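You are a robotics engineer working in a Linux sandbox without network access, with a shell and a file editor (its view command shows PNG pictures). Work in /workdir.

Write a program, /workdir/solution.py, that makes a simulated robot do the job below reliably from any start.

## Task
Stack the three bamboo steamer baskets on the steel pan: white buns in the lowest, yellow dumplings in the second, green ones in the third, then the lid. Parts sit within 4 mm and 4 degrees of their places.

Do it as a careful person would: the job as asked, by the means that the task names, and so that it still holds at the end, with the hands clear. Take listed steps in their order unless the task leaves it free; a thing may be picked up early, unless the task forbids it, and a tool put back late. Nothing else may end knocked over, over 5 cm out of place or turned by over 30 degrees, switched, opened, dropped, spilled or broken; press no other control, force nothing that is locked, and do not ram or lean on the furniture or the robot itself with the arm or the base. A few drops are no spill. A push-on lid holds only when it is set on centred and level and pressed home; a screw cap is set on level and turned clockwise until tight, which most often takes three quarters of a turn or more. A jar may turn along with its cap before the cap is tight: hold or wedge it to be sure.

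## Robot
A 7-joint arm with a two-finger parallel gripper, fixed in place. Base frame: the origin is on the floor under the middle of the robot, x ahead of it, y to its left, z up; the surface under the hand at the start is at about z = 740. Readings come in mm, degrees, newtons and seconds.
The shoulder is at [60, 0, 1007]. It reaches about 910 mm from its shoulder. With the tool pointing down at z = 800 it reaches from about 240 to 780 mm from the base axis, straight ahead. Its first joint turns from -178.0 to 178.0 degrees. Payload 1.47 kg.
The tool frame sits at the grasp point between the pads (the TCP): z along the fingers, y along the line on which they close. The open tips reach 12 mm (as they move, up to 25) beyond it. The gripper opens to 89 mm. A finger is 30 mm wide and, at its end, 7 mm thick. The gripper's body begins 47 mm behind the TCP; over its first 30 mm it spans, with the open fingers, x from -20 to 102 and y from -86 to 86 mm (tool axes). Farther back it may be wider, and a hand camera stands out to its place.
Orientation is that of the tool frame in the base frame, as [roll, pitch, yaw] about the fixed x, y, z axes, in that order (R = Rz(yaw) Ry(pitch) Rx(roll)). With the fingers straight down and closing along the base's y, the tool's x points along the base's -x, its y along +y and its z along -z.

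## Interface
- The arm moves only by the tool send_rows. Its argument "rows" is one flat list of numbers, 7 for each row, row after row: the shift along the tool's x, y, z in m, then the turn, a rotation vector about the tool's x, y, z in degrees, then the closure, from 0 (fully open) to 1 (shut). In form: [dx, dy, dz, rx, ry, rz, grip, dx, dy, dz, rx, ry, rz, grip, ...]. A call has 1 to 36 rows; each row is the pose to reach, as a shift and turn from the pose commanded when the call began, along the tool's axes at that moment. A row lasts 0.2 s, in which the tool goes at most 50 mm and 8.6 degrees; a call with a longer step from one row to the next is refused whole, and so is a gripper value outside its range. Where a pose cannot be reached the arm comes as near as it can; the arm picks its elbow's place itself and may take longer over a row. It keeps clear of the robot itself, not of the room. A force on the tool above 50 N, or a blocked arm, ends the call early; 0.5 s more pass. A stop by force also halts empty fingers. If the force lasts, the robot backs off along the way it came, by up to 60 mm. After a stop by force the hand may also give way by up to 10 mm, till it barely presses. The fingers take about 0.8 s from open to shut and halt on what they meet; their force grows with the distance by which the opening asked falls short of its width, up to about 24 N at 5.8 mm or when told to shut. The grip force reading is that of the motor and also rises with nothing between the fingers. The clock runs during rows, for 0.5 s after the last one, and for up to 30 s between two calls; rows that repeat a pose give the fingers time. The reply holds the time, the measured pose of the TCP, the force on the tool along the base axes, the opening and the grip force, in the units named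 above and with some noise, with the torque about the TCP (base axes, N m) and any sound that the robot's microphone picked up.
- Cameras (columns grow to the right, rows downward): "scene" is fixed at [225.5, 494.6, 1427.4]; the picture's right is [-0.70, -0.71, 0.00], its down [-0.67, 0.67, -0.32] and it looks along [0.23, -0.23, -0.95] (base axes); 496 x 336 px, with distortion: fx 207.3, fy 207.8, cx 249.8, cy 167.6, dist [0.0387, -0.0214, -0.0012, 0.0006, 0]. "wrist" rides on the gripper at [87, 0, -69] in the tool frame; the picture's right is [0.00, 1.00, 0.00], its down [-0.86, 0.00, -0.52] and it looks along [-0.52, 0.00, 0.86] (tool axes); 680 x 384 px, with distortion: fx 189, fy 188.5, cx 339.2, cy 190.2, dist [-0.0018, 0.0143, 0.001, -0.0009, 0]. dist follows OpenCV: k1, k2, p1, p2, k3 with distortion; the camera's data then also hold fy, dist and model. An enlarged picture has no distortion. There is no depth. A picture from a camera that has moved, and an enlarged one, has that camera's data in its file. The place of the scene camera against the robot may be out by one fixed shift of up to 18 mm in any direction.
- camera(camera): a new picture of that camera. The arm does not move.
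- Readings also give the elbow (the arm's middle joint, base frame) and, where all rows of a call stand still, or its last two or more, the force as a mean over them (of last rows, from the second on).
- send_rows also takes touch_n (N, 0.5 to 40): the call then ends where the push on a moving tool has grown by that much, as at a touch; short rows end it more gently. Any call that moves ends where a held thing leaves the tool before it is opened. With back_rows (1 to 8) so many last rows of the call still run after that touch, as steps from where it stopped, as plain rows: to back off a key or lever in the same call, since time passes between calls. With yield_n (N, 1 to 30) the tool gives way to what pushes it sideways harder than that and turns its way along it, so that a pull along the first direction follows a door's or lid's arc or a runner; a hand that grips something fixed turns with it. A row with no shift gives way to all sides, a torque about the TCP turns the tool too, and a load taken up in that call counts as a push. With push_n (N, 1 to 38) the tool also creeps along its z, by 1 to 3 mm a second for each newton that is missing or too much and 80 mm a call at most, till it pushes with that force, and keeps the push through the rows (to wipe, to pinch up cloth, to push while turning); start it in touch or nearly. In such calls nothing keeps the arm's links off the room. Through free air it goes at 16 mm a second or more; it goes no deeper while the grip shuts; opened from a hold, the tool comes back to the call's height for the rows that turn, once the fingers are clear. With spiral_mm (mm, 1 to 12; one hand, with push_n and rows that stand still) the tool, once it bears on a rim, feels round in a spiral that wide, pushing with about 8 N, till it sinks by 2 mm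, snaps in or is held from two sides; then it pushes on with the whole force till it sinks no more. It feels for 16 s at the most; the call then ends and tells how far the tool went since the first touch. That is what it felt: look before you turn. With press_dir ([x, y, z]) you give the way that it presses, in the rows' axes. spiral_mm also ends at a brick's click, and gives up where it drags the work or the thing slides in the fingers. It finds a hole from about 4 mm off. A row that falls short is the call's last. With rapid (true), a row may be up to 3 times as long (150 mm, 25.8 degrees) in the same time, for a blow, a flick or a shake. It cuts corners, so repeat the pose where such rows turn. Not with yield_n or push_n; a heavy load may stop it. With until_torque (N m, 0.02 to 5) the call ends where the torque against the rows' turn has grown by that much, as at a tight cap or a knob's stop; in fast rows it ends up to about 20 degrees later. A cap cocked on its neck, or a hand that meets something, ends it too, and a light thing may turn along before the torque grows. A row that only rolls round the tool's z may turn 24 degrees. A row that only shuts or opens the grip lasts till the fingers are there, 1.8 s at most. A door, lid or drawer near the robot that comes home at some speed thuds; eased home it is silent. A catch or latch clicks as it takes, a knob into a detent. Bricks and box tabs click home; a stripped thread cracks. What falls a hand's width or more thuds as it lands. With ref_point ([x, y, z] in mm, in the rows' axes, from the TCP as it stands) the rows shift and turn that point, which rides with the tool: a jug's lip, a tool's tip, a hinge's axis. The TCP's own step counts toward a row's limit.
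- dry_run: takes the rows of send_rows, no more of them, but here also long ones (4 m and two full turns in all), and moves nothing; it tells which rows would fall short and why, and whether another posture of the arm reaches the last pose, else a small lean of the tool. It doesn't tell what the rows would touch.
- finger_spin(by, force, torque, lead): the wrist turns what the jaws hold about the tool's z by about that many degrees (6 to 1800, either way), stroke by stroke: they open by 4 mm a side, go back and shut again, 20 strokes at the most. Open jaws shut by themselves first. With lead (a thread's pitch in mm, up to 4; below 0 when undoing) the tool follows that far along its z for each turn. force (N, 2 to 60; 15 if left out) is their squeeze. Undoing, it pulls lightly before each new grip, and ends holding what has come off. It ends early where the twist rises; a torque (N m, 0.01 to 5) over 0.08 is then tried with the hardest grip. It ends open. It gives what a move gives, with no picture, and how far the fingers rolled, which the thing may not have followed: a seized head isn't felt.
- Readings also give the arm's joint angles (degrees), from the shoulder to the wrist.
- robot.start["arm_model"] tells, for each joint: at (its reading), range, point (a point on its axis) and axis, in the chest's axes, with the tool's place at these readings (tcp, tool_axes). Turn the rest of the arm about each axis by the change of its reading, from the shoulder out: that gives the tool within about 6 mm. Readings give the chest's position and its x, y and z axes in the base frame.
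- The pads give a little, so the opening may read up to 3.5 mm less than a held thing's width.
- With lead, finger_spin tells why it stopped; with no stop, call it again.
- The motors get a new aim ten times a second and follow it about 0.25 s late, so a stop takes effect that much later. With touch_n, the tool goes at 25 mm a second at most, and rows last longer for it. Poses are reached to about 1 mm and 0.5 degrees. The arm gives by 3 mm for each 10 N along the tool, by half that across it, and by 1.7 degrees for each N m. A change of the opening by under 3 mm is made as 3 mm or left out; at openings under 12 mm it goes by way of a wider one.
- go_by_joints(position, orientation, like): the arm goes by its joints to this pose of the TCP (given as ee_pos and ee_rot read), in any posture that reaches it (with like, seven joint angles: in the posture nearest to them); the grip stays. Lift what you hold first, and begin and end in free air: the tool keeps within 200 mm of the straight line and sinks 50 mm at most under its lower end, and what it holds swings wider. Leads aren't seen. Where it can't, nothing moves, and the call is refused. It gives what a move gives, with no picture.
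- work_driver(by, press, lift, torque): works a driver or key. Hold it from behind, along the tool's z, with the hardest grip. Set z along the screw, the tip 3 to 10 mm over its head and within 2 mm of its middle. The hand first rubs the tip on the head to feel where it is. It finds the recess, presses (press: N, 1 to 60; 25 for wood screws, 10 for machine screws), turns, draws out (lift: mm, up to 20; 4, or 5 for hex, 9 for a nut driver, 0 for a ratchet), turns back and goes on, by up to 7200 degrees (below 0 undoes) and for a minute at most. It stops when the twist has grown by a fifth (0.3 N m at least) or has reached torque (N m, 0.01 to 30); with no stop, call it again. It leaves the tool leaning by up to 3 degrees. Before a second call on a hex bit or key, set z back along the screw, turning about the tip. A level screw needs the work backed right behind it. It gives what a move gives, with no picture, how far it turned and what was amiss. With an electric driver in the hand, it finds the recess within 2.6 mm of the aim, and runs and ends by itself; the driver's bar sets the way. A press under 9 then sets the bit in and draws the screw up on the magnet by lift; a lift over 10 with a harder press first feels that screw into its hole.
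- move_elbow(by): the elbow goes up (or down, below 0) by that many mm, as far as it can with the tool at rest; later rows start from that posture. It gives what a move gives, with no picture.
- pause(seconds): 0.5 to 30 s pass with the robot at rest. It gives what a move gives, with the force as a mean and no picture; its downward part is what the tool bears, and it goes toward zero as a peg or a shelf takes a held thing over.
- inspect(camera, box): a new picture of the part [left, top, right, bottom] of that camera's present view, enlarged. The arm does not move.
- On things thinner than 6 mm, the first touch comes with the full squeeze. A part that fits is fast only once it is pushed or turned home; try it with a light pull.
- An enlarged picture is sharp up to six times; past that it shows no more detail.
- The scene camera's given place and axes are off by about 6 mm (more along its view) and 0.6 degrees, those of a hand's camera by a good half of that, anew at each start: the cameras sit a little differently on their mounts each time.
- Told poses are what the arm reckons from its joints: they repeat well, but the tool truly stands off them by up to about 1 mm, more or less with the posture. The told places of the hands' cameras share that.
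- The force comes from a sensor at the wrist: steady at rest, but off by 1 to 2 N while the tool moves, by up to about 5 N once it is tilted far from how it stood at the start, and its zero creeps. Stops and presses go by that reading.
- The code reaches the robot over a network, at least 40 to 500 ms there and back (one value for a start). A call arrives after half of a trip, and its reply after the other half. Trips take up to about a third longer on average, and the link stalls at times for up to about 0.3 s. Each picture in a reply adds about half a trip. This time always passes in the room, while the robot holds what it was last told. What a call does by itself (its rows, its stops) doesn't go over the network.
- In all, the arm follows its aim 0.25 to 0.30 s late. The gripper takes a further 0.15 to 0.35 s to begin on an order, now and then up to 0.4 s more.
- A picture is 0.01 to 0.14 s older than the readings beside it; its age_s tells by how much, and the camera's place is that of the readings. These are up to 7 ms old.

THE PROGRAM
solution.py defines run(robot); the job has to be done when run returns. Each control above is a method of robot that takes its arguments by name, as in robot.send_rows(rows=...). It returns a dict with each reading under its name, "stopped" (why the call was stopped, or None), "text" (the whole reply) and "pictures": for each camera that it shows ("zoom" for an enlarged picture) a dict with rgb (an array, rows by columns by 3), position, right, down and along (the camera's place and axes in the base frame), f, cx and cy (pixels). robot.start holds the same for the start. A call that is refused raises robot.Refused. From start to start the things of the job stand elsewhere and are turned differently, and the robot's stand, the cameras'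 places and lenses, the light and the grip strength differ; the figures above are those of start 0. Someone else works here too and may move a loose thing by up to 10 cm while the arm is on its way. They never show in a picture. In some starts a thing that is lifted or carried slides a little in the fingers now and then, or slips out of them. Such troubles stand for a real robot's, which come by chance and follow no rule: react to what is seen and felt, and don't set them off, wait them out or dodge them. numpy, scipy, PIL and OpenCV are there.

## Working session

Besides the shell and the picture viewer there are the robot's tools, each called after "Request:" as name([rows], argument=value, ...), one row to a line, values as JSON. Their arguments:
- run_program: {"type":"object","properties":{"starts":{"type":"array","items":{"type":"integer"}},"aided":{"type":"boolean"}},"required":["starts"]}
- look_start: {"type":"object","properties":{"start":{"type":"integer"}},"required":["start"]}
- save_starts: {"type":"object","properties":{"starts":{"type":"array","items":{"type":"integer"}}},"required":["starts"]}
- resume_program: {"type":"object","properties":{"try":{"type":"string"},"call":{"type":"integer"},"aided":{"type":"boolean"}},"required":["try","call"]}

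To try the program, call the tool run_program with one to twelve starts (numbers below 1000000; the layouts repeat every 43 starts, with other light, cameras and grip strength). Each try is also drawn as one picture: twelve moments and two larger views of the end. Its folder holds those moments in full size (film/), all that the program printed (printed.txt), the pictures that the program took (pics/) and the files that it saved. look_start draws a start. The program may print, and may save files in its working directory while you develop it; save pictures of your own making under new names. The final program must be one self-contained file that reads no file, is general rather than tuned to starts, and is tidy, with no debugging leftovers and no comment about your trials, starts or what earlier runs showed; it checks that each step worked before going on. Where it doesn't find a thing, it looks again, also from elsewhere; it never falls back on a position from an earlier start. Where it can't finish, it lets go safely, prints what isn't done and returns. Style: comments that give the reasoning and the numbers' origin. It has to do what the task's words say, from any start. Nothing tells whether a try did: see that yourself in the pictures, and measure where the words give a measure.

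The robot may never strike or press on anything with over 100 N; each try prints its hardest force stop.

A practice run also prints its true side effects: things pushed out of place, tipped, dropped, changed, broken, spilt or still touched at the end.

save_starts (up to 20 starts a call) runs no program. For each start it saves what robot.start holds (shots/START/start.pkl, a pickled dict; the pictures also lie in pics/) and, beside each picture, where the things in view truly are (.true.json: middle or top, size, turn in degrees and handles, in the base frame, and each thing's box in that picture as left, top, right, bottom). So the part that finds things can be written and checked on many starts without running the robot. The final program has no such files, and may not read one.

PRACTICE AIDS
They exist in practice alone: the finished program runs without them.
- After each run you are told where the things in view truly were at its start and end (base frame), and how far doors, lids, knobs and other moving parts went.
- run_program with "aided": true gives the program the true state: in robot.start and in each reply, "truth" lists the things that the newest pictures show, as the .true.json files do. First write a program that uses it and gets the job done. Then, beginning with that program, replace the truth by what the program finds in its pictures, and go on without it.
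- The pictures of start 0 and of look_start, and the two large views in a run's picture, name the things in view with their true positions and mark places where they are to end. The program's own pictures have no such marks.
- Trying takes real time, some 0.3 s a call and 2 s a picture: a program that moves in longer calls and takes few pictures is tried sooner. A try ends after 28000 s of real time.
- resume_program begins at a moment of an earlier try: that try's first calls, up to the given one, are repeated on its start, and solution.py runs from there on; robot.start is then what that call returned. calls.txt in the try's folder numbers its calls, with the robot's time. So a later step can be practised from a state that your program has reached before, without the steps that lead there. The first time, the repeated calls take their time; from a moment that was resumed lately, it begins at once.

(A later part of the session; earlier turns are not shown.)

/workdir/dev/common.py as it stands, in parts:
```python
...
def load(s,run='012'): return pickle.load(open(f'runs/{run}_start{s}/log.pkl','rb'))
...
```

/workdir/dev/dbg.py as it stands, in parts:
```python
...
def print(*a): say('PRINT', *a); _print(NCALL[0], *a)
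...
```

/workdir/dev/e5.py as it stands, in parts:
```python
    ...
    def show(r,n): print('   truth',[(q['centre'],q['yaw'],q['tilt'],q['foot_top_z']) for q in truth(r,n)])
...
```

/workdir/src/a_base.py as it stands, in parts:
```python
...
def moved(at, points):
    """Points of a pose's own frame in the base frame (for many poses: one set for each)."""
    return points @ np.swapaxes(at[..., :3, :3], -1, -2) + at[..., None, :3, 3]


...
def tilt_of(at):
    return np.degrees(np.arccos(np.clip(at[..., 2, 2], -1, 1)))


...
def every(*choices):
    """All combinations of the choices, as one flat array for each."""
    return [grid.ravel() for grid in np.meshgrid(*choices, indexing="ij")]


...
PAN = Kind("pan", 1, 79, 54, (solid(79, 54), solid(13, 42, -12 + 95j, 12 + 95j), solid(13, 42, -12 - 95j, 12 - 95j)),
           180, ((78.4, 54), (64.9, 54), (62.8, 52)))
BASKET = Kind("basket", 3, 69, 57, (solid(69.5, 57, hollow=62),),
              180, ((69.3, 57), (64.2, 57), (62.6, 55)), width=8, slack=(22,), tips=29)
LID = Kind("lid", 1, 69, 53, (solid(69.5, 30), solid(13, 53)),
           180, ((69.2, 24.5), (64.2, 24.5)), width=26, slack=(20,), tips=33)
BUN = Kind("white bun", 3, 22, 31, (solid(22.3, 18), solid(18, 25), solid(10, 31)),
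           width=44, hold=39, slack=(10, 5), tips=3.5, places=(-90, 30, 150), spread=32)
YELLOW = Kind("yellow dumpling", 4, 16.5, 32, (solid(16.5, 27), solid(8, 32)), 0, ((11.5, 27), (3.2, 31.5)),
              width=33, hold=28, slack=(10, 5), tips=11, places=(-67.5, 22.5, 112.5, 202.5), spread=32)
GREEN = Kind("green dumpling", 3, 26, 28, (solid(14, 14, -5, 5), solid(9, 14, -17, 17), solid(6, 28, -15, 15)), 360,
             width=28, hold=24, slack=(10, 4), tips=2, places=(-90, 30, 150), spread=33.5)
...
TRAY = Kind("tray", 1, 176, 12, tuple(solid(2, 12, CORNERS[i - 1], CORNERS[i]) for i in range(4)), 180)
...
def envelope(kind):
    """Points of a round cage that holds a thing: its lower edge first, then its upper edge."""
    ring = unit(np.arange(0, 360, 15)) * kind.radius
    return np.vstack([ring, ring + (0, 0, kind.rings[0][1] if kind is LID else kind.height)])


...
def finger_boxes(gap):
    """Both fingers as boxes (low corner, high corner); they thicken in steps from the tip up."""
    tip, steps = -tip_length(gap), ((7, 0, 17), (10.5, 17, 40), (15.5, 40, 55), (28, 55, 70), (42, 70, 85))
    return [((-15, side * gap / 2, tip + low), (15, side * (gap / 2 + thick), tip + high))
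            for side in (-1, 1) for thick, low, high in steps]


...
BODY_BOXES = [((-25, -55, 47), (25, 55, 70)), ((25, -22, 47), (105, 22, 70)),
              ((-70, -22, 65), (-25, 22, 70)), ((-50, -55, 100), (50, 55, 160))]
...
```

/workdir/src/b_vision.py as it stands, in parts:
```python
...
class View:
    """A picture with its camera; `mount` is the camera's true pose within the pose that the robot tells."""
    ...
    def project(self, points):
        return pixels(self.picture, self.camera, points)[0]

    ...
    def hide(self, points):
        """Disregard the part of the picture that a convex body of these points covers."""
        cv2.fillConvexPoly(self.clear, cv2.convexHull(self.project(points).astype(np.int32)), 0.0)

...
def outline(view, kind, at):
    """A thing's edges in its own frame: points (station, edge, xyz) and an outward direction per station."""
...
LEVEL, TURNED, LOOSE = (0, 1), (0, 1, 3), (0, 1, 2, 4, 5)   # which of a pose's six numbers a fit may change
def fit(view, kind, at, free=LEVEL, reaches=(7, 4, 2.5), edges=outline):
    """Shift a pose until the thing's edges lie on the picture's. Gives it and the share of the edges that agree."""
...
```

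```bash
cd /workdir; for d in runs/017*; do echo $d; cat $d/trace.txt; done
```

```text
runs/017_start0
open 32.2 L20 1.5s 32.3/0.3 32.0/0.2 dz-36 t0 | 31.4 L0 1.5s 31.6/1.2 31.6/0.5 dz0 t0 | 30.6 L10 1.6s 31.3/0.2 30.9/1.2 dz0 t0 | 29.8 L20 2.2s !29.9/0.0 30.3/0.8 dz0 t0 | 29 L20 1.5s 28.6/2.3 28.6/1.6 dz0 t0
open 32.2 L20 1.5s 32.3/0.1 32.3/0.5 dz0 t0 | 31.4 L0 2.0s !32.0/0.1 32.0/0.0 dz0 t0 | 30.6 L20 1.5s 31.6/0.4 31.6/0.8 dz0 t0 | 29.8 L10 1.5s 29.9/1.2 29.9/0.4 dz0 t0 | 29 L0 1.5s 29.6/1.4 29.6/1.1 dz0 t0
open 32.2 L0 1.6s 32.6/0.3 32.6/0.6 dz-1 t0 | 31.4 L0 2.2s !31.6/0.0 31.6/0.2 dz-36 t0 | 30.6 L0 1.7s 29.9/1.7 29.9/1.4 dz0 t0 | 29.8 L0 1.7s 29.9/1.1 29.9/1.6 dz-1 t0 | 29 L0 1.5s 29.6/2.0 29.6/2.0 dz0 t0
open 32.2 L10 1.5s 32.6/0.7 32.6/0.2 dz0 t0 | 31.4 L0 2.1s !31.6/0.0 32.0/0.7 dz0 t0 | 30.6 L0 1.9s !30.3/0.0 30.9/0.2 dz0 t0 | 29.8 L0 1.7s 29.6/1.3 29.6/1.7 dz0 t0 | 29 L10 2.3s !29.9/0.6 29.6/0.4 dz0 t0
bun 43 L20 1.6s 43.5/0.5 43.5/0.1 dz-36 t0 | 42 L0 2.3s !42.2/0.2 42.2/0.2 dz1 t0 | 41 L0 2.1s !41.1/0.2 41.5/0.8 dz0 t0 | 40 L10 1.5s 40.8/1.3 40.8/1.2 dz0 t0
bun 43 L0 1.6s 43.5/0.3 43.5/1.1 dz-7 t2 | 42 L20 2.0s !42.5/0.0 42.8/0.1 dz0 t0 | 41 L10 2.2s !42.2/0.1 42.2/0.4 dz0 t0 | 40 L20 1.5s 40.8/1.7 40.5/1.2 dz0 t0
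cres 27 L0 1.5s 27.5/0.3 27.5/0.0 dz0 t0 | 26.2 L0 2.2s !26.5/0.0 26.5/0.5 dz0 t0 | 25.4 L0 2.2s !25.2/0.1 25.5/0.4 dz1 t0 | 24.6 L0 1.5s 24.8/0.6 24.8/0.6 dz0 t1
cres 27 L0 1.6s 27.2/0.7 27.2/0.7 dz0 t0 | 26.2 L0 1.6s 26.5/0.7 26.5/0.9 dz0 t1 | 25.4 L0 1.8s 25.8/1.5 25.8/0.8 dz0 t1 | 24.6 L0 2.3s !24.5/0.0 24.8/0.3 dz0 t0
cres 27 L0 1.5s 26.9/0.6 26.9/0.5 dz-1 t1 | 26.2 L0 1.8s 26.5/2.1 25.5/0.1 dz-36 t0 | 25.4 L0 1.6s 25.8/2.7 24.8/0.1 dz-36 t0 | 24.6 L0 1.5s 25.2/1.4 !24.5/0.0 dz-36 t0
runs/017_start36
open 32.2 L20 1.8s 32.7/0.4 32.7/0.3 dz0 t0 | 31.4 L0 1.8s 32.3/0.5 32.3/0.4 dz0 t0 | 30.6 L0 1.7s 30.8/0.6 30.4/1.0 dz0 t0 | 29.8 L0 1.8s 30.0/1.4 30.0/1.3 dz-1 t0 | 29 L0 1.8s 29.6/1.2 29.6/1.3 dz0 t0
open 32.2 L0 1.7s 32.7/0.4 32.7/0.2 dz0 t0 | 31.4 L0 1.8s 30.4/1.7 30.0/1.4 dz0 t0 | 30.6 L0 2.3s !30.8/0.1 31.2/0.7 dz0 t0 | 29.8 L10 1.8s 29.3/1.7 29.3/1.9 dz0 t0 | 29 L20 2.6s 29.6/1.5 29.6/0.8 dz0 t0
open 32.2 L10 1.8s 32.7/0.9 32.7/0.4 dz-1 t0 | 31.4 L10 1.8s 31.9/0.8 31.9/0.6 dz0 t0 | 30.6 L20 2.0s 30.4/1.5 30.4/1.7 dz0 t0 | 29.8 L20 2.4s !33.4/2.1 30.4/0.8 dz0 t0 | 29 L0 2.7s 29.6/1.8 29.6/1.5 dz0 t0
open 32.2 L20 1.8s 32.3/0.0 32.3/0.1 dz-36 t0 | 31.4 L0 2.0s 31.9/0.4 31.9/1.0 dz-1 t0 | 30.6 L20 2.2s !30.8/0.1 31.2/1.1 dz0 t0 | 29.8 L10 2.4s !39.1/0.3 29.6/1.8 dz0 t0 | 29 L10 1.7s 29.3/2.2 29.3/2.4 dz0 t0
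bun 43 L20 1.9s 43.3/0.6 43.3/0.1 dz0 t0 | 42 L20 1.8s 42.6/1.0 42.6/0.3 dz0 t0 | 41 L0 2.4s !41.0/0.2 41.0/0.4 dz0 t0 | 40 L20 2.0s 39.9/2.1 39.9/1.3 dz0 t0
bun 43 L0 1.8s 42.9/0.8 42.9/0.5 dz0 t0 | 42 L0 1.8s 42.2/0.3 42.2/0.3 dz-1 t1 | 41 L10 2.0s 41.4/1.1 41.4/0.8 dz0 t0 | 40 L0 2.0s 39.9/0.8 39.9/1.1 dz0 t0
bun 43 L0 1.8s 42.9/0.5 42.9/0.3 dz0 t0 | 42 L0 1.8s 42.6/1.1 42.2/1.3 dz0 t0 | 41 L20 1.9s 41.4/1.1 41.4/0.5 dz0 t0 | 40 L10 2.0s 40.3/2.1 39.9/1.6 dz0 t0
cres 27 L0 1.8s 27.0/0.4 27.0/0.3 dz0 t0 | 26.2 L0 1.7s 26.2/0.8 26.2/0.3 dz0 t1 | 25.4 L0 2.0s 25.8/1.4 25.8/1.4 dz0 t1 | 24.6 L0 1.8s 25.5/1.5 25.5/1.7 dz1 t1
cres 27 L0 1.8s 27.7/0.1 27.7/0.1 dz0 t0 | 26.2 L0 2.4s !26.2/0.1 26.2/0.0 dz-36 t0 | 25.4 L0 1.8s 25.5/0.6 25.5/0.7 dz0 t1 | 24.6 L0 1.9s 24.7/0.2 24.7/0.9 dz1 t1
cres 27 L0 1.7s 28.5/2.4 27.7/0.0 dz-36 t0 | 26.2 L0 1.8s 27.7/2.1 26.2/0.0 dz-36 t0 | 25.4 L0 2.0s 27.0/2.4 25.5/0.0 dz-36 t0 | 24.6 L0 1.8s 25.8/2.7 24.7/0.2 dz-36 t0
runs/017_start42
open 32.2 L0 1.5s 32.4/1.0 32.4/1.1 dz0 t0 | 31.4 L0 1.5s 31.7/0.4 31.7/0.4 dz0 t0 | 30.6 L20 1.5s 31.2/0.9 31.2/0.6 dz0 t0 | 29.8 L0 1.5s 30.5/0.6 30.5/1.1 dz-1 t0 | 29 L0 2.6s !32.4/4.6 30.0/2.0 dz0 t0
open 32.2 L0 1.5s 32.4/0.3 32.4/0.1 dz-36 t0 | 31.4 L10 1.5s 31.9/0.4 31.9/0.9 dz0 t0 | 30.6 L20 2.4s !34.3/0.0 30.7/1.1 dz-1 t0 | 29.8 L20 1.5s 30.5/1.6 30.5/1.5 dz0 t0 | 29 L20 2.1s !30.0/1.1 30.0/1.2 dz0 t0
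open 32.2 L0 1.5s 32.9/0.0 32.9/0.6 dz0 t0 | 31.4 L20 2.0s !31.7/0.1 31.7/0.0 dz-36 t0 | 30.6 L10 1.4s 30.7/0.1 30.7/0.4 dz0 t0 | 29.8 L0 1.4s 30.5/1.3 30.5/1.3 dz0 t0 | 29 L0 2.3s 36.7/1.1 !29.5/0.0 dz-36 t0
open 32.2 L0 1.4s 32.4/0.1 31.9/0.0 dz-36 t0 | 31.4 L20 1.5s 31.7/0.7 31.7/0.8 dz-1 t0 | 30.6 L10 1.5s 31.2/0.9 31.2/0.7 dz0 t0 | 29.8 L20 1.5s 30.5/1.3 30.5/1.2 dz-1 t0 | 29 L10 2.1s 37.7/0.1 !29.5/1.4 dz-35 t0
bun 43 L20 1.5s 43.2/0.5 42.7/0.6 dz0 t0 | 42 L0 1.4s 42.0/0.3 42.0/0.1 dz0 t0 | 41 L0 1.5s 41.5/0.8 41.3/0.7 dz1 t0 | 40 L0 1.5s 41.3/1.3 40.8/1.0 dz0 t0
bun 43 L0 1.5s 43.7/0.5 43.7/0.4 dz1 t0 | 42 L10 1.5s 42.7/1.9 42.0/0.4 dz-3 t1 | 41 L0 1.5s 41.3/1.1 41.3/0.9 dz0 t0 | 40 L20 1.5s 40.8/1.3 40.8/1.2 dz0 t0
bun 43 L0 1.5s 43.7/0.5 43.7/0.3 dz0 t0 | 42 L10 1.5s 42.0/0.9 42.0/0.6 dz1 t0 | 41 L20 1.5s 41.5/1.4 41.5/1.2 dz0 t0 | 40 L20 2.8s 40.8/1.2 40.8/0.8 dz0 t0
cres 27 L0 1.5s 26.9/1.2 26.9/0.9 dz0 t0 | 26.2 L0 1.8s 26.4/1.1 26.4/0.6 dz1 t1 | 25.4 L0 1.5s 25.9/1.2 25.9/1.2 dz1 t0 | 24.6 L0 1.5s 25.7/1.3 25.7/1.3 dz0 t1
cres 27 L0 1.5s 27.6/0.3 27.6/0.2 dz0 t0 | 26.2 L0 2.2s !25.9/0.1 26.4/0.5 dz0 t0 | 25.4 L0 1.4s 25.7/0.8 25.7/1.2 dz0 t0 | 24.6 L0 1.5s 25.2/0.4 25.2/1.1 dz0 t1
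cres 27 L0 1.5s 28.3/3.0 27.1/0.0 dz-36 t0 | 26.2 L0 1.5s 27.6/3.4 26.4/0.1 dz-36 t0 | 25.4 L0 1.5s 27.6/4.4 25.7/0.0 dz-36 t0 | 24.6 L0 1.5s 25.9/4.3 24.0/0.1 dz-36 t0
runs/017_start9
open 32.2 L0 1.8s 33.2/1.5 32.5/0.1 dz-39 t2 | 31.4 L20 1.5s 31.6/0.3 32.0/1.0 dz-7 t2 | 30.6 L20 1.5s 30.4/1.5 30.4/1.7 dz-3 t2 | 29.8 L10 2.3s !29.9/0.7 29.9/0.3 dz-3 t2 | 29 L20 1.5s 29.6/1.2 29.6/0.8 dz-3 t2
open 32.2 L0 1.6s 32.5/0.6 32.5/0.0 dz-1 t0 | 31.4 L20 1.5s 31.6/0.5 31.6/0.2 dz0 t0 | 30.6 L0 1.6s 31.3/0.6 31.3/1.0 dz-1 t0 | 29.8 L0 1.5s 29.6/2.0 29.6/2.4 dz0 t0 | 29 L10 1.6s 28.7/2.9 28.7/1.9 dz0 t0
open 32.2 L0 1.5s 32.8/0.0 32.8/0.1 dz-36 t0 | 31.4 L10 2.3s !31.3/0.1 31.3/0.1 dz-36 t0 | 30.6 L0 1.5s 30.4/0.6 30.4/0.5 dz0 t0 | 29.8 L10 1.5s 29.6/1.2 29.6/0.7 dz0 t0 | 29 L0 1.8s 29.6/2.4 29.6/1.6 dz-1 t0
open 32.2 L20 1.5s 33.7/2.9 !31.6/0.0 dz-38 t2 | 31.4 L0 1.9s !31.6/0.1 31.6/0.7 dz-2 t2 | 30.6 L20 1.9s 30.8/0.3 30.8/0.5 dz-2 t2 | 29.8 L20 1.7s 30.4/0.9 30.4/1.1 dz-2 t2 | 29 L0 1.7s 28.7/3.1 28.4/3.6 dz-4 t2
bun 43 L0 1.5s 43.2/0.0 43.2/0.1 dz0 t0 | 42 L20 1.5s 42.3/0.1 42.3/1.0 dz-1 t6 | 41 L20 2.2s !41.7/0.5 41.7/0.4 dz0 t0 | 40 L0 2.1s !40.5/0.9 40.5/0.5 dz0 t0
bun 43 L10 1.6s 43.5/0.1 43.5/0.0 dz0 t0 | 42 L10 1.5s 42.8/0.3 42.8/0.6 dz-1 t4 | 41 L10 1.7s 40.5/1.8 40.5/0.8 dz1 t0 | 40 L10 1.7s 40.5/1.5 40.5/1.1 dz0 t0
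bun 43 L10 1.5s 43.5/0.6 43.5/0.4 dz1 t0 | 42 L0 2.2s !42.3/0.1 42.3/0.2 dz0 t0 | 41 L10 2.1s !41.1/0.2 41.1/1.0 dz0 t0 | 40 L0 1.8s 40.0/1.9 40.0/1.3 dz0 t0
cres 27 L0 1.7s 27.5/0.3 27.5/0.4 dz0 t0 | 26.2 L0 2.1s !29.6/0.3 26.0/0.1 dz-36 t0 | 25.4 L0 1.7s 25.2/0.3 25.2/0.4 dz0 t1 | 24.6 L0 1.5s 24.5/0.9 24.5/0.0 dz0 t1
cres 27 L0 1.7s 27.5/0.3 27.5/0.4 dz0 t0 | 26.2 L0 2.0s !26.0/0.1 26.0/0.1 dz-36 t0 | 25.4 L0 1.5s 26.0/0.0 26.0/0.0 dz-36 t0 | 24.6 L0 1.6s 25.2/0.7 25.2/0.1 dz0 t0
cres 27 L0 1.5s 27.2/1.5 26.9/0.0 dz-36 t0 | 26.2 L0 1.7s 27.5/2.9 26.4/0.0 dz-36 t0 | 25.4 L0 1.5s 26.9/3.3 25.7/0.2 dz-36 t0 | 24.6 L0 1.8s 25.2/2.5 24.5/0.0 dz-36 t0
```

```bash
cd /workdir; cat > solution.py <<'E'
def run(robot):
    def poll(n):
        out=[]
        for i in range(n):
            r=robot.camera(camera='wrist')
            out.append('%.1f:%s/%s'%(r.get('time_s',0)%100,r.get('finger_gap'),r.get('grasp_force')))
        print(' '.join(out))
    for g in (28,):
        r=robot.send_rows(rows=[0,0,0.0003,0,0,0,1-g/88.8]); print(g,r['time_s'],r['finger_gap'],r['grasp_force'],r['stopped'])
        print(robot.dry_run(rows=[0,0,0,0,0,0,0.5]).keys(), robot.camera(camera='wrist').keys())
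        poll(14)
E
```

```text
(no output)
```

Request:
resume_program(try="014_start0", call=125)

```text
start 0: the program ran to its end; ended at 274 s after 17 calls; force stops 0; side effects: ds mai0 broken; ds mai0 is still touched; picture: runs/018_start0/film.png
truly, at the start (base frame, mm): steel steamer pan middle [489.0, 454.0, 767.0], turned -7.0 degrees; bamboo basket middle [493.0, 199.0, 768.0], turned -44.0 degrees; pork bun middle [278.0, 696.0, 759.0], turned -47.0 degrees; pork bun middle [377.0, 622.0, 759.0], turned -35.0 degrees; pork bun middle [302.0, 625.0, 759.0], turned -23.0 degrees; bamboo basket middle [642.0, 318.0, 768.0], turned -29.0 degrees; open dumpling middle [230.0, 632.0, 760.0], turned -47.0 degrees; open dumpling middle [329.0, 558.0, 760.0], turned -35.0 degrees; open dumpling middle [189.0, 581.0, 760.0], turned -23.0 degrees; open dumpling middle [258.0, 566.0, 760.0], turned -11.0 degrees; bamboo basket middle [722.0, 122.0, 768.0], turned 121.0 degrees; crescent dumpling middle [278.0, 501.0, 758.0], turned -47.0 degrees; crescent dumpling middle [163.0, 515.0, 758.0], turned -35.0 degrees; crescent dumpling middle [229.0, 460.0, 758.0], turned -23.0 degrees; woven steamer lid middle [359.0, 311.0, 766.0], turned 131.0 degrees
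truly, at the end (base frame, mm): steel steamer pan middle [489.0, 454.0, 767.0], turned -7.0 degrees; bamboo basket middle [493.0, 199.0, 768.0], turned -44.0 degrees; pork bun middle [485.0, 425.0, 812.0], turned 110.0 degrees; pork bun middle [517.0, 468.0, 812.0], turned 166.0 degrees; bamboo basket middle [490.0, 453.0, 863.0], turned -6.0 degrees; open dumpling middle [230.0, 633.0, 760.0], turned -47.0 degrees; open dumpling middle [329.0, 558.0, 760.0], turned -35.0 degrees; open dumpling middle [189.0, 581.0, 760.0], turned -23.0 degrees; open dumpling middle [258.0, 566.0, 760.0], turned -11.0 degrees; bamboo basket middle [489.0, 455.0, 814.0], turned 173.0 degrees; crescent dumpling middle [163.0, 515.0, 758.0], turned -35.0 degrees; crescent dumpling middle [229.0, 460.0, 758.0], turned -23.0 degrees; woven steamer lid middle [359.0, 311.0, 766.0], turned 131.0 degrees; blue dim sum tray middle [265.0, 575.0, 746.0], turned -37.0 degrees; red gift box right inner wall middle [60.0, 697.0, 741.0], turned to 0.0 degrees (shut 90.0, open 0.0); red gift box right wall top middle [38.0, 718.0, 741.0], turned to 0.0 degrees (shut 90.0, open 0.0)
truly, parts that move: red gift box right inner wall turns from 90 (shut) to 0 (open) degrees: 0 at the start, 0 to 0 on the way, 0 at the end; red gift box right wall top turns from 90 (shut) to 0 (open) degrees: 0 at the start, 0 to 0 on the way, 0 at the end; red gift box right back ear turns from 90 (shut) to 0 (open) degrees: -0 at the start, -0 to -0 on the way, -0 at the end
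28 269.6 28.9 0.6 stopped in row 1: the held thing left the tool; the commanded pose is now the measured one
dict_keys(['stopped', 'text', 'every row is in reach', 'pictures']) dict_keys(['stopped', 'text', 'taken', 'pictures'])
0.0:None/None 0.0:None/None 0.0:None/None 0.0:None/None 0.0:None/None 0.0:None/None 0.0:None/None 0.0:None/None 0.0:None/None 0.0:None/None 0.0:None/None 0.0:None/None 0.0:None/None 0.0:None/None
```

```bash
cd /workdir; cat > solution.py <<'E'
import numpy as np, cv2, pickle
def run(robot):
    L=[]
    def poll(n):
        L.append([robot.inspect(camera='wrist',box=[280,215,400,275])['pictures']['zoom']['rgb'] for i in range(n)])
    for g in (28,43,30,43,31,43):
        if g==43:
            r=robot.send_rows(rows=[0,0,0,0,0,0,1-g/88.8]*2)
        else:
            t=robot.pause(seconds=.5)['time_s']
            r=robot.send_rows(rows=[0.002*(-1)**len(L),0,0,0,0,0,1-g/88.8]); print(g,round(r['time_s']-t,1),r['finger_gap'],r['grasp_force'],r['stopped'])
            poll(12); t=r['time_s']
            r=robot.pause(seconds=.5); print('  ',round(r['time_s']-t,1),r['finger_gap'],r['grasp_force'])
    t=r['time_s']
    try: r=robot.move_elbow(by=0); print(r['time_s']-t)
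    except robot.Refused as e: print(e)
    pickle.dump(L,open('log.pkl','wb'))
E
```

```text
(no output)
```

Request:
resume_program(try="014_start0", call=125)

```text
start 0: the program ran to its end; ended at 295 s after 49 calls; force stops 0; side effects: none; picture: runs/019_start0/film.png
truly, at the start (base frame, mm): steel steamer pan middle [489.0, 454.0, 767.0], turned -7.0 degrees; bamboo basket middle [493.0, 199.0, 768.0], turned -44.0 degrees; pork bun middle [278.0, 696.0, 759.0], turned -47.0 degrees; pork bun middle [377.0, 622.0, 759.0], turned -35.0 degrees; pork bun middle [302.0, 625.0, 759.0], turned -23.0 degrees; bamboo basket middle [642.0, 318.0, 768.0], turned -29.0 degrees; open dumpling middle [230.0, 632.0, 760.0], turned -47.0 degrees; open dumpling middle [329.0, 558.0, 760.0], turned -35.0 degrees; open dumpling middle [189.0, 581.0, 760.0], turned -23.0 degrees; open dumpling middle [258.0, 566.0, 760.0], turned -11.0 degrees; bamboo basket middle [722.0, 122.0, 768.0], turned 121.0 degrees; crescent dumpling middle [278.0, 501.0, 758.0], turned -47.0 degrees; crescent dumpling middle [163.0, 515.0, 758.0], turned -35.0 degrees; crescent dumpling middle [229.0, 460.0, 758.0], turned -23.0 degrees; woven steamer lid middle [359.0, 311.0, 766.0], turned 131.0 degrees
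truly, at the end (base frame, mm): steel steamer pan middle [489.0, 454.0, 767.0], turned -7.0 degrees; bamboo basket middle [493.0, 199.0, 768.0], turned -44.0 degrees; pork bun middle [485.0, 425.0, 812.0], turned 110.0 degrees; pork bun middle [517.0, 468.0, 812.0], turned 166.0 degrees; bamboo basket middle [490.0, 453.0, 863.0], turned -6.0 degrees; open dumpling middle [230.0, 634.0, 760.0], turned -48.0 degrees; open dumpling middle [329.0, 558.0, 760.0], turned -35.0 degrees; open dumpling middle [189.0, 581.0, 760.0], turned -23.0 degrees; open dumpling middle [258.0, 566.0, 760.0], turned -11.0 degrees; bamboo basket middle [489.0, 455.0, 814.0], turned 173.0 degrees; crescent dumpling middle [163.0, 515.0, 758.0], turned -35.0 degrees; crescent dumpling middle [229.0, 460.0, 758.0], turned -23.0 degrees; woven steamer lid middle [359.0, 311.0, 766.0], turned 131.0 degrees; blue dim sum tray middle [265.0, 575.0, 746.0], turned -37.0 degrees; red gift box right inner wall middle [60.0, 697.0, 741.0], turned to 0.0 degrees (shut 90.0, open 0.0); red gift box right wall top middle [38.0, 718.0, 741.0], turned to 0.0 degrees (shut 90.0, open 0.0)
truly, parts that move: red gift box right inner wall turns from 90 (shut) to 0 (open) degrees: 0 at the start, 0 to 0 on the way, 0 at the end; red gift box right wall top turns from 90 (shut) to 0 (open) degrees: 0 at the start, 0 to 0 on the way, 0 at the end
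28 1.5 27.2 5.5 None
   4.5 27.2 5.0
30 1.4 30.3 1.5 None
   4.5 30.3 0.8
31 1.5 26.5 11.4 None
   4.7 31.6 0.5
1.0
```

```bash
cd /workdir; python3 - <<'E'
import pickle,numpy as np,cv2
L=pickle.load(open('runs/019_start0/log.pkl','rb'))
print(L[0][0].shape)
cols=[np.vstack([cv2.resize(im[120:260],(440,60)) for im in l]) for l in L]
cv2.imwrite('dev/z.png',np.hstack(cols)[...,::-1])
E
cat runs/019_start0/calls.txt | tail -52 | awk '{printf "%s:%s:%s ",$1,$2,substr($4,1,4)}'
```

```text
(385, 680, 3)
123:259.5:insp 124:262.8:send 125:267.3:send 126:268.5:paus 127:270.0:send 128:270.2:insp 129:270.4:insp 130:270.7:insp 131:271.0:insp 132:271.3:insp 133:271.5:insp 134:271.9:insp 135:272.1:insp 136:272.4:insp 137:272.7:insp 138:272.9:insp 139:273.2:insp 140:274.5:paus 141:276.2:send 142:277.4:paus 143:278.8:send 144:279.0:insp 145:279.3:insp 146:279.6:insp 147:279.9:insp 148:280.1:insp 149:280.4:insp 150:280.7:insp 151:281.0:insp 152:281.2:insp 153:281.5:insp 154:281.7:insp 155:282.0:insp 156:283.3:paus 157:284.8:send 158:286.0:paus 159:287.5:send 160:287.6:insp 161:288.0:insp 162:288.2:insp 163:288.5:insp 164:288.8:insp 165:289.1:insp 166:289.4:insp 167:289.6:insp 168:290.0:insp 169:290.2:insp 170:290.5:insp 171:290.9:insp 172:292.2:paus 173:293.7:send 174:294.7:move 
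```

View /workdir/dev/z.png

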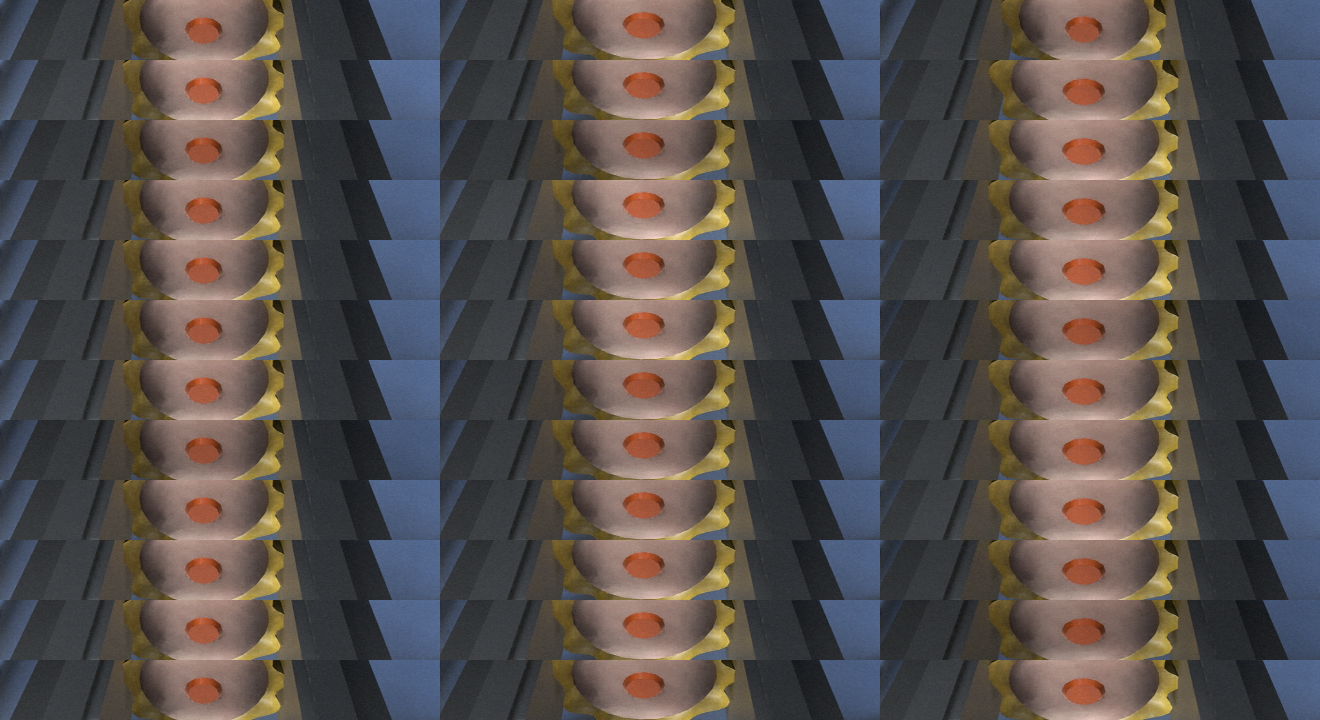

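View /workdir/runs/017_start9/film.png

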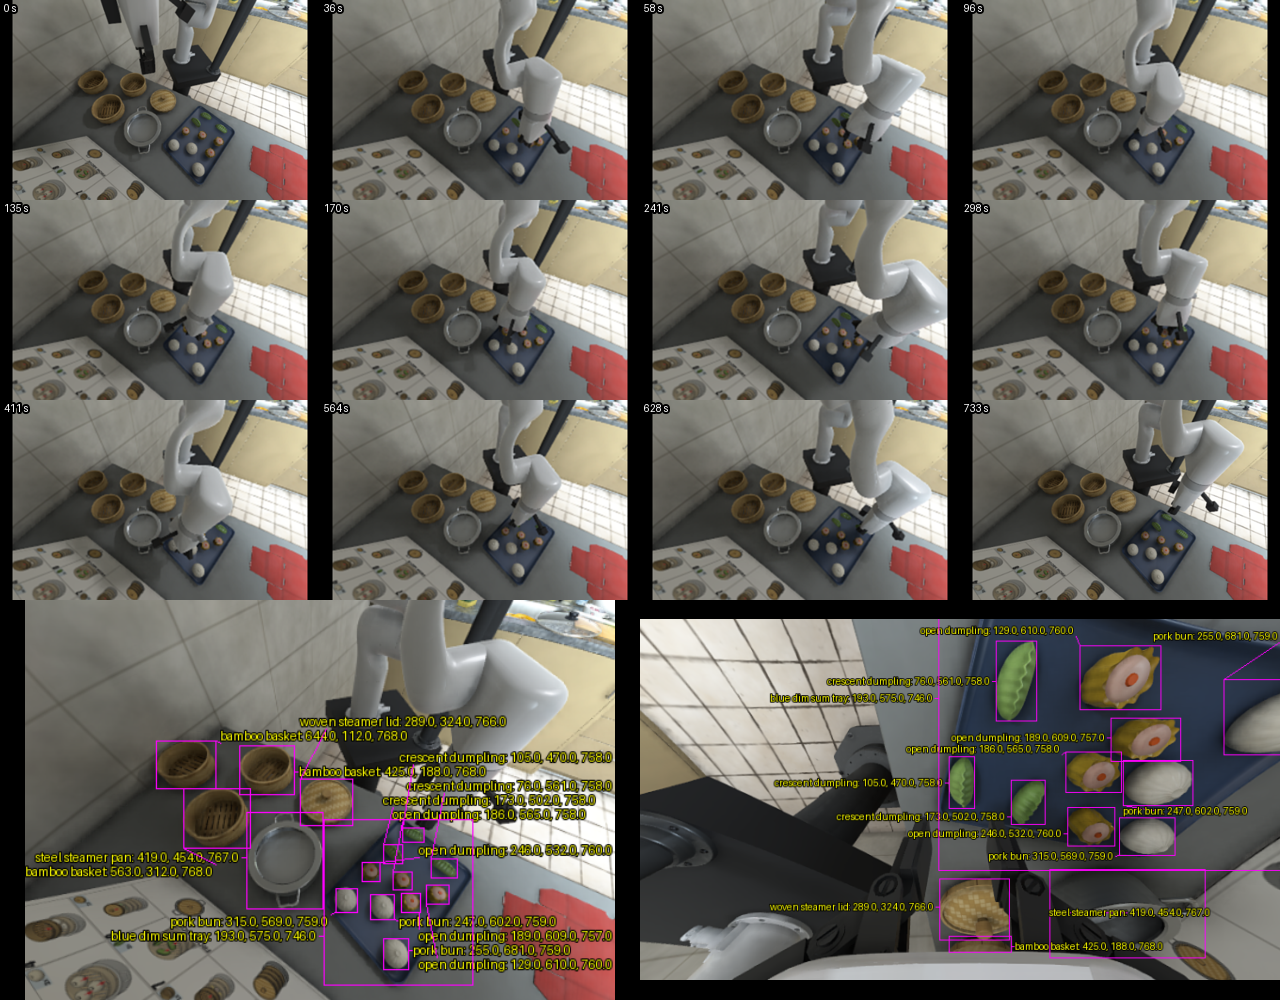

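```bash
cd /workdir; cat > solution.py <<'E'
import numpy as np, cv2, pickle
def run(robot):
    L=[]; G=lambda g:1-g/88.8
    pic=lambda:robot.inspect(camera='wrist',box=[280,235,400,265])['pictures']['zoom']['rgb']
    robot.send_rows(rows=[0,0,-.03,0,0,0,G(43),0,0,-.06,0,0,0,G(43)])
    out=[]
    for mode in ('still','move'):
        line=[]
        for i in range(24):
            r=robot.send_rows(rows=[0,0,0,0,0,0,G(43)]*2); t=r['time_s']; g=29+i*.13
            if mode=='still': r=robot.send_rows(rows=[0,0,0,0,0,0,G(g)]*2)
            else: r=robot.send_rows(rows=[.006*(-1)**i,0,0,0,0,0,G(g)])
            if mode=='move' and i<10: L.append([pic() for k in range(8)])
            r2=robot.pause(seconds=1.5)
            line.append('%.1fs %+.1f %+.1f'%(r['time_s']-t,r['finger_gap']-g,r2['finger_gap']-g))
        print(mode,' | '.join(line))
    pickle.dump(L,open('log.pkl','wb'))
E
```

```text
(no output)
```

Request:
resume_program(try="014_start0", call=125)

```text
start 0: the program ran to its end; ended at 544 s after 225 calls; force stops 0; side effects: none; picture: runs/020_start0/film.png
truly, at the start (base frame, mm): steel steamer pan middle [489.0, 454.0, 767.0], turned -7.0 degrees; bamboo basket middle [493.0, 199.0, 768.0], turned -44.0 degrees; pork bun middle [278.0, 696.0, 759.0], turned -47.0 degrees; pork bun middle [377.0, 622.0, 759.0], turned -35.0 degrees; pork bun middle [302.0, 625.0, 759.0], turned -23.0 degrees; bamboo basket middle [642.0, 318.0, 768.0], turned -29.0 degrees; open dumpling middle [230.0, 632.0, 760.0], turned -47.0 degrees; open dumpling middle [329.0, 558.0, 760.0], turned -35.0 degrees; open dumpling middle [189.0, 581.0, 760.0], turned -23.0 degrees; open dumpling middle [258.0, 566.0, 760.0], turned -11.0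 degrees; bamboo basket middle [722.0, 122.0, 768.0], turned 121.0 degrees; crescent dumpling middle [278.0, 501.0, 758.0], turned -47.0 degrees; crescent dumpling middle [163.0, 515.0, 758.0], turned -35.0 degrees; crescent dumpling middle [229.0, 460.0, 758.0], turned -23.0 degrees; woven steamer lid middle [359.0, 311.0, 766.0], turned 131.0 degrees
truly, at the end (base frame, mm): steel steamer pan middle [489.0, 454.0, 767.0], turned -7.0 degrees; bamboo basket middle [493.0, 199.0, 768.0], turned -44.0 degrees; pork bun middle [485.0, 425.0, 812.0], turned 110.0 degrees; pork bun middle [517.0, 468.0, 812.0], turned 166.0 degrees; bamboo basket middle [490.0, 453.0, 863.0], turned -6.0 degrees; open dumpling middle [230.0, 632.0, 760.0], turned -47.0 degrees; open dumpling middle [329.0, 558.0, 760.0], turned -35.0 degrees; open dumpling middle [189.0, 581.0, 760.0], turned -23.0 degrees; open dumpling middle [258.0, 566.0, 760.0], turned -11.0 degrees; bamboo basket middle [489.0, 455.0, 814.0], turned 173.0 degrees; crescent dumpling middle [278.0, 501.0, 758.0], turned -47.0 degrees; crescent dumpling middle [163.0, 515.0, 758.0], turned -35.0 degrees; crescent dumpling middle [229.0, 460.0, 758.0], turned -23.0 degrees; woven steamer lid middle [359.0, 311.0, 766.0], turned 131.0 degrees; blue dim sum tray middle [265.0, 575.0, 746.0], turned -37.0 degrees; red gift box right inner wall middle [60.0, 697.0, 741.0], turned to 0.0 degrees (shut 90.0, open 0.0)
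truly, parts that move: red gift box right inner wall turns from 90 (shut) to 0 (open) degrees: 0 at the start, 0 to 0 on the way, 0 at the end; red gift box right wall top turns from 90 (shut) to 0 (open) degrees: 0 at the start, 0 to 0 on the way, 0 at the end
still 1.5s +0.2 +0.2 | 1.8s +0.1 +0.1 | 1.6s -0.1 -0.1 | 1.6s -0.2 -0.2 | 1.5s -0.3 -0.3 | 1.5s +0.2 +0.2 | 1.5s +0.1 +0.1 | 1.5s -0.0 -0.0 | 1.8s -0.1 -0.1 | 1.6s -0.3 -0.3 | 1.8s -0.4 -0.4 | 1.7s -0.5 -0.5 | 1.6s -0.7 -0.7 | 1.8s +0.6 +0.6 | 1.5s +0.5 +0.5 | 1.5s +0.4 +0.4 | 1.6s +0.2 +0.2 | 1.6s +0.1 +0.1 | 1.7s -0.0 -0.0 | 1.6s -0.2 -0.2 | 1.7s +0.4 +0.4 | 1.5s +0.3 +0.3 | 1.6s +0.1 +0.1 | 1.6s +0.0 +0.0
move 1.4s +0.2 +0.2 | 1.5s +0.1 +0.1 | 1.4s -0.1 -0.1 | 1.5s -0.2 -0.2 | 1.5s -0.3 -0.3 | 1.5s +0.2 +0.2 | 1.5s +0.1 +0.1 | 1.5s -0.0 -0.0 | 1.7s -0.1 -0.1 | 1.4s -0.3 -0.3 | 1.4s -0.4 -0.4 | 1.5s -0.5 -0.5 | 1.4s -0.7 -0.7 | 1.6s +0.6 +0.6 | 1.4s +0.5 +0.5 | 1.5s +0.4 +0.4 | 1.5s +0.2 +0.2 | 1.5s +0.1 +0.1 | 1.4s -0.0 -0.0 | 1.5s -0.2 -0.2 | 1.5s -0.3 -0.3 | 1.5s +0.3 +0.3 | 1.4s +0.1 +0.1 | 1.5s +0.0 +0.0
```

```bash
cd /workdir; python3 - <<'E'
import pickle,numpy as np,cv2
L=pickle.load(open('runs/020_start0/log.pkl','rb'))
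print(L[0][0].shape)
np.set_printoptions(precision=1,suppress=True,linewidth=200)
for l in L:
    w=[]
    for im in l:
        h=im.shape[0]; row=im[h*3//4-6:h*3//4+6].astype(float).mean(0); b=np.convolve(row[:,2]-row[:,0],np.ones(5)/5,'same')
        dark=np.flatnonzero(b[10:-10]<18); w.append((dark.max()-dark.min()) if len(dark) else 0)
    print(np.array(w))
cv2.imwrite('dev/z.png',np.vstack(L[0])[...,::-1])
E
```

```text
(385, 680, 3)
[659 659 659 659 659 659 659 659]
[659 659 659 659 659 659 659 659]
[659 659 659 659 659 659 659 659]
[659 659 659 659 659 659 659 659]
[659 659 659 659 659 659 659 659]
[659 659 659 659 659 659 659 659]
[659 659 659 659 659 659 659 659]
[659 659 659 659 659 659 659 659]
[659 659 659 659 659 659 659 659]
[659 659 659 659 659 659 659 659]
```

```bash
cd /workdir; cat > dev/env.py <<'E'
import sys,time,pickle,glob
exec(''.join(open(f'/workdir/src/{n}.py').read() for n in ('a_base','b_vision','c_arm','d_plan','e_job')))
np.set_printoptions(precision=1,suppress=True,linewidth=200)
NAMES = {PAN: 'pan', BASKET: 'basket', LID: 'lid', BUN: 'bun', YELLOW: 'open', GREEN: 'cres', TRAY: 'tray'}
KINDS={v:k for k,v in NAMES.items()}
def load(run): return pickle.load(open(glob.glob(f'/workdir/runs/{run}*')[0]+'/log.pkl','rb'))
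def mkview(e,held=False):
    v=View(e['pic'],e['cast'],e['mount'])
    for low, high in finger_boxes(e['gap']) + BODY_BOXES[:1]: v.hide(moved(e['hand'], np.column_stack(every(*zip(low, high)))))
    if held and e['held']: v.hide(moved(e['hand']@e['held'][1],envelope(KINDS[e['held'][0]])))
    return v
def montage(ims,cols,name='/workdir/dev/z.png',w=680,h=385):
    ims=[cv2.resize(im,(w,h),interpolation=cv2.INTER_AREA) for im in ims]
    while len(ims)%cols: ims.append(0*ims[0])
    cv2.imwrite(name,np.vstack([np.hstack(ims[i:i+cols]) for i in range(0,len(ims),cols)])[...,::-1])
E
cat > dev/show.py <<'E'
# usage: show.py RUN COLS call...
exec(open('/workdir/dev/env.py').read())
L=load(sys.argv[1]); want=[int(a) for a in sys.argv[3:]]; ims=[]
for e in L:
    if e['call'] in want:
        im=e['pic']['rgb'].copy(); v=mkview(e,True)
        c,_=cv2.findContours((v.clear<.5).astype(np.uint8),cv2.RETR_LIST,cv2.CHAIN_APPROX_SIMPLE); cv2.drawContours(im,c,-1,(0,255,255),1)
        cv2.putText(im,f"{e['call']} {e['who'][-2:]}",(5,20),0,.6,(255,0,0),2); ims.append(im)
cols=int(sys.argv[2]); montage(ims,cols,w=min(680,1400//cols),h=min(680,1400//cols)*385//680)
E
python3 dev/show.py 014 3 2 3 4 5 18 19 20 21 22 23 24 25
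```

```text
(no output)
```

View /workdir/dev/z.png

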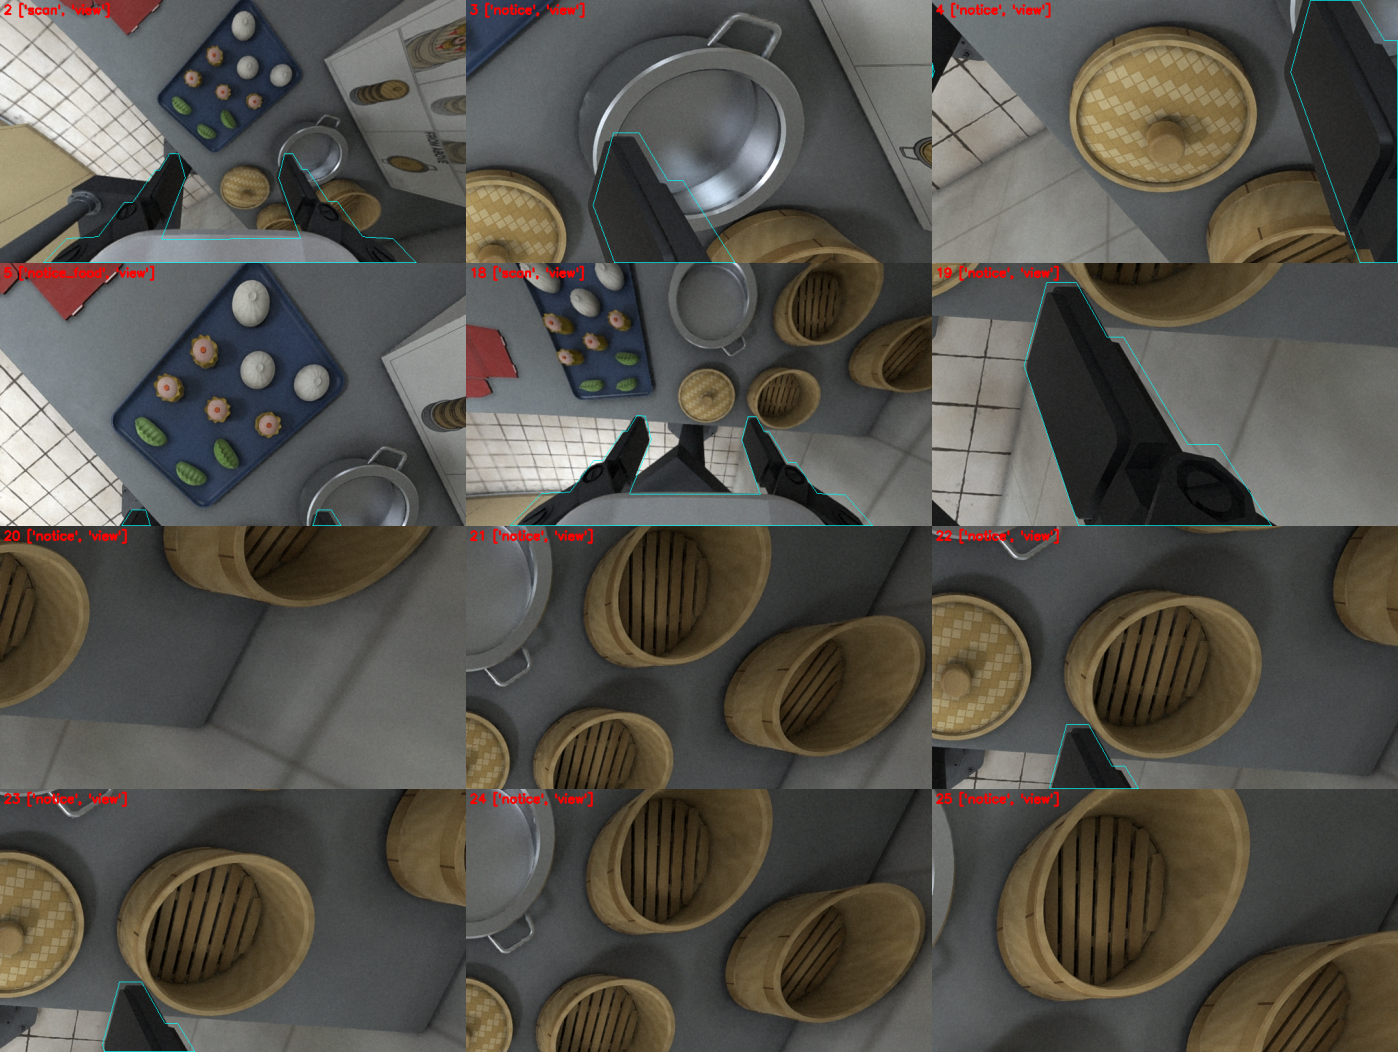

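```bash
cd /workdir; cat > dev/t3.py <<'E'
exec(open('/workdir/dev/env.py').read())
L=load(sys.argv[1]); ims=[]
def tr(e,k,at):
    c=moved(at,np.array([[0,0,k.height/2]]))[0]; t=min((t for t in e['truth'] if NAMES[k] in t['name']),key=lambda t:np.linalg.norm(c-t['centre'])); return c-t['centre']
for i,e in enumerate(L):
    if 'check_hold' in e['who'] and e['held'][0] in('basket','lid'):
        k=KINDS[e['held'][0]]; v=mkview(e); at=e['hand']@e['held'][1]
        a2,sh=fit(v,k,at,LOOSE); a3,sh3=fit(v,k,at,LEVEL)
        print(e['call'],'prior',tr(e,k,at),'loose',tr(e,k,a2),'%.2f tilt %.1f'%(sh,tilt_of(a2)),'level',tr(e,k,a3),'%.2f'%sh3)
        im=e['pic']['rgb'].copy()
        for p in v.project(moved(a2,outline(v,k,a2)[0].reshape(-1,3))): cv2.circle(im,tuple(p.round().astype(int).tolist()),0,(255,0,0),-1)
        ims.append(im); e2=L[i+1]; im=e2['pic']['rgb'].copy(); v=mkview(e2,True)
        c,_=cv2.findContours((v.clear<.5).astype(np.uint8),cv2.RETR_LIST,cv2.CHAIN_APPROX_SIMPLE); cv2.drawContours(im,c,-1,(0,255,255),1); ims.append(im)
montage(ims[:8],2)
E
python3 dev/t3.py 014
```

```text
38 prior [-0.  -1.   0.7] loose [ 0.4 -0.5 -0.1] 0.99 tilt 0.8 level [-1.  -0.2  0.7] 1.00
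110 prior [-0.3 -0.2  0.9] loose [-1.7  2.2 -1. ] 0.94 tilt 0.4 level [ 0.5 -0.4  0.9] 0.95
208 prior [-0.3 -0.4  0.1] loose [-0.8 -0.   0.5] 0.99 tilt 0.7 level [-0.6 -0.2  0.1] 0.97
279 prior [0.1 0.1 0.1] loose [-0.1 -0.2 -0.7] 0.95 tilt 0.3 level [0.  0.2 0.1] 0.94
```

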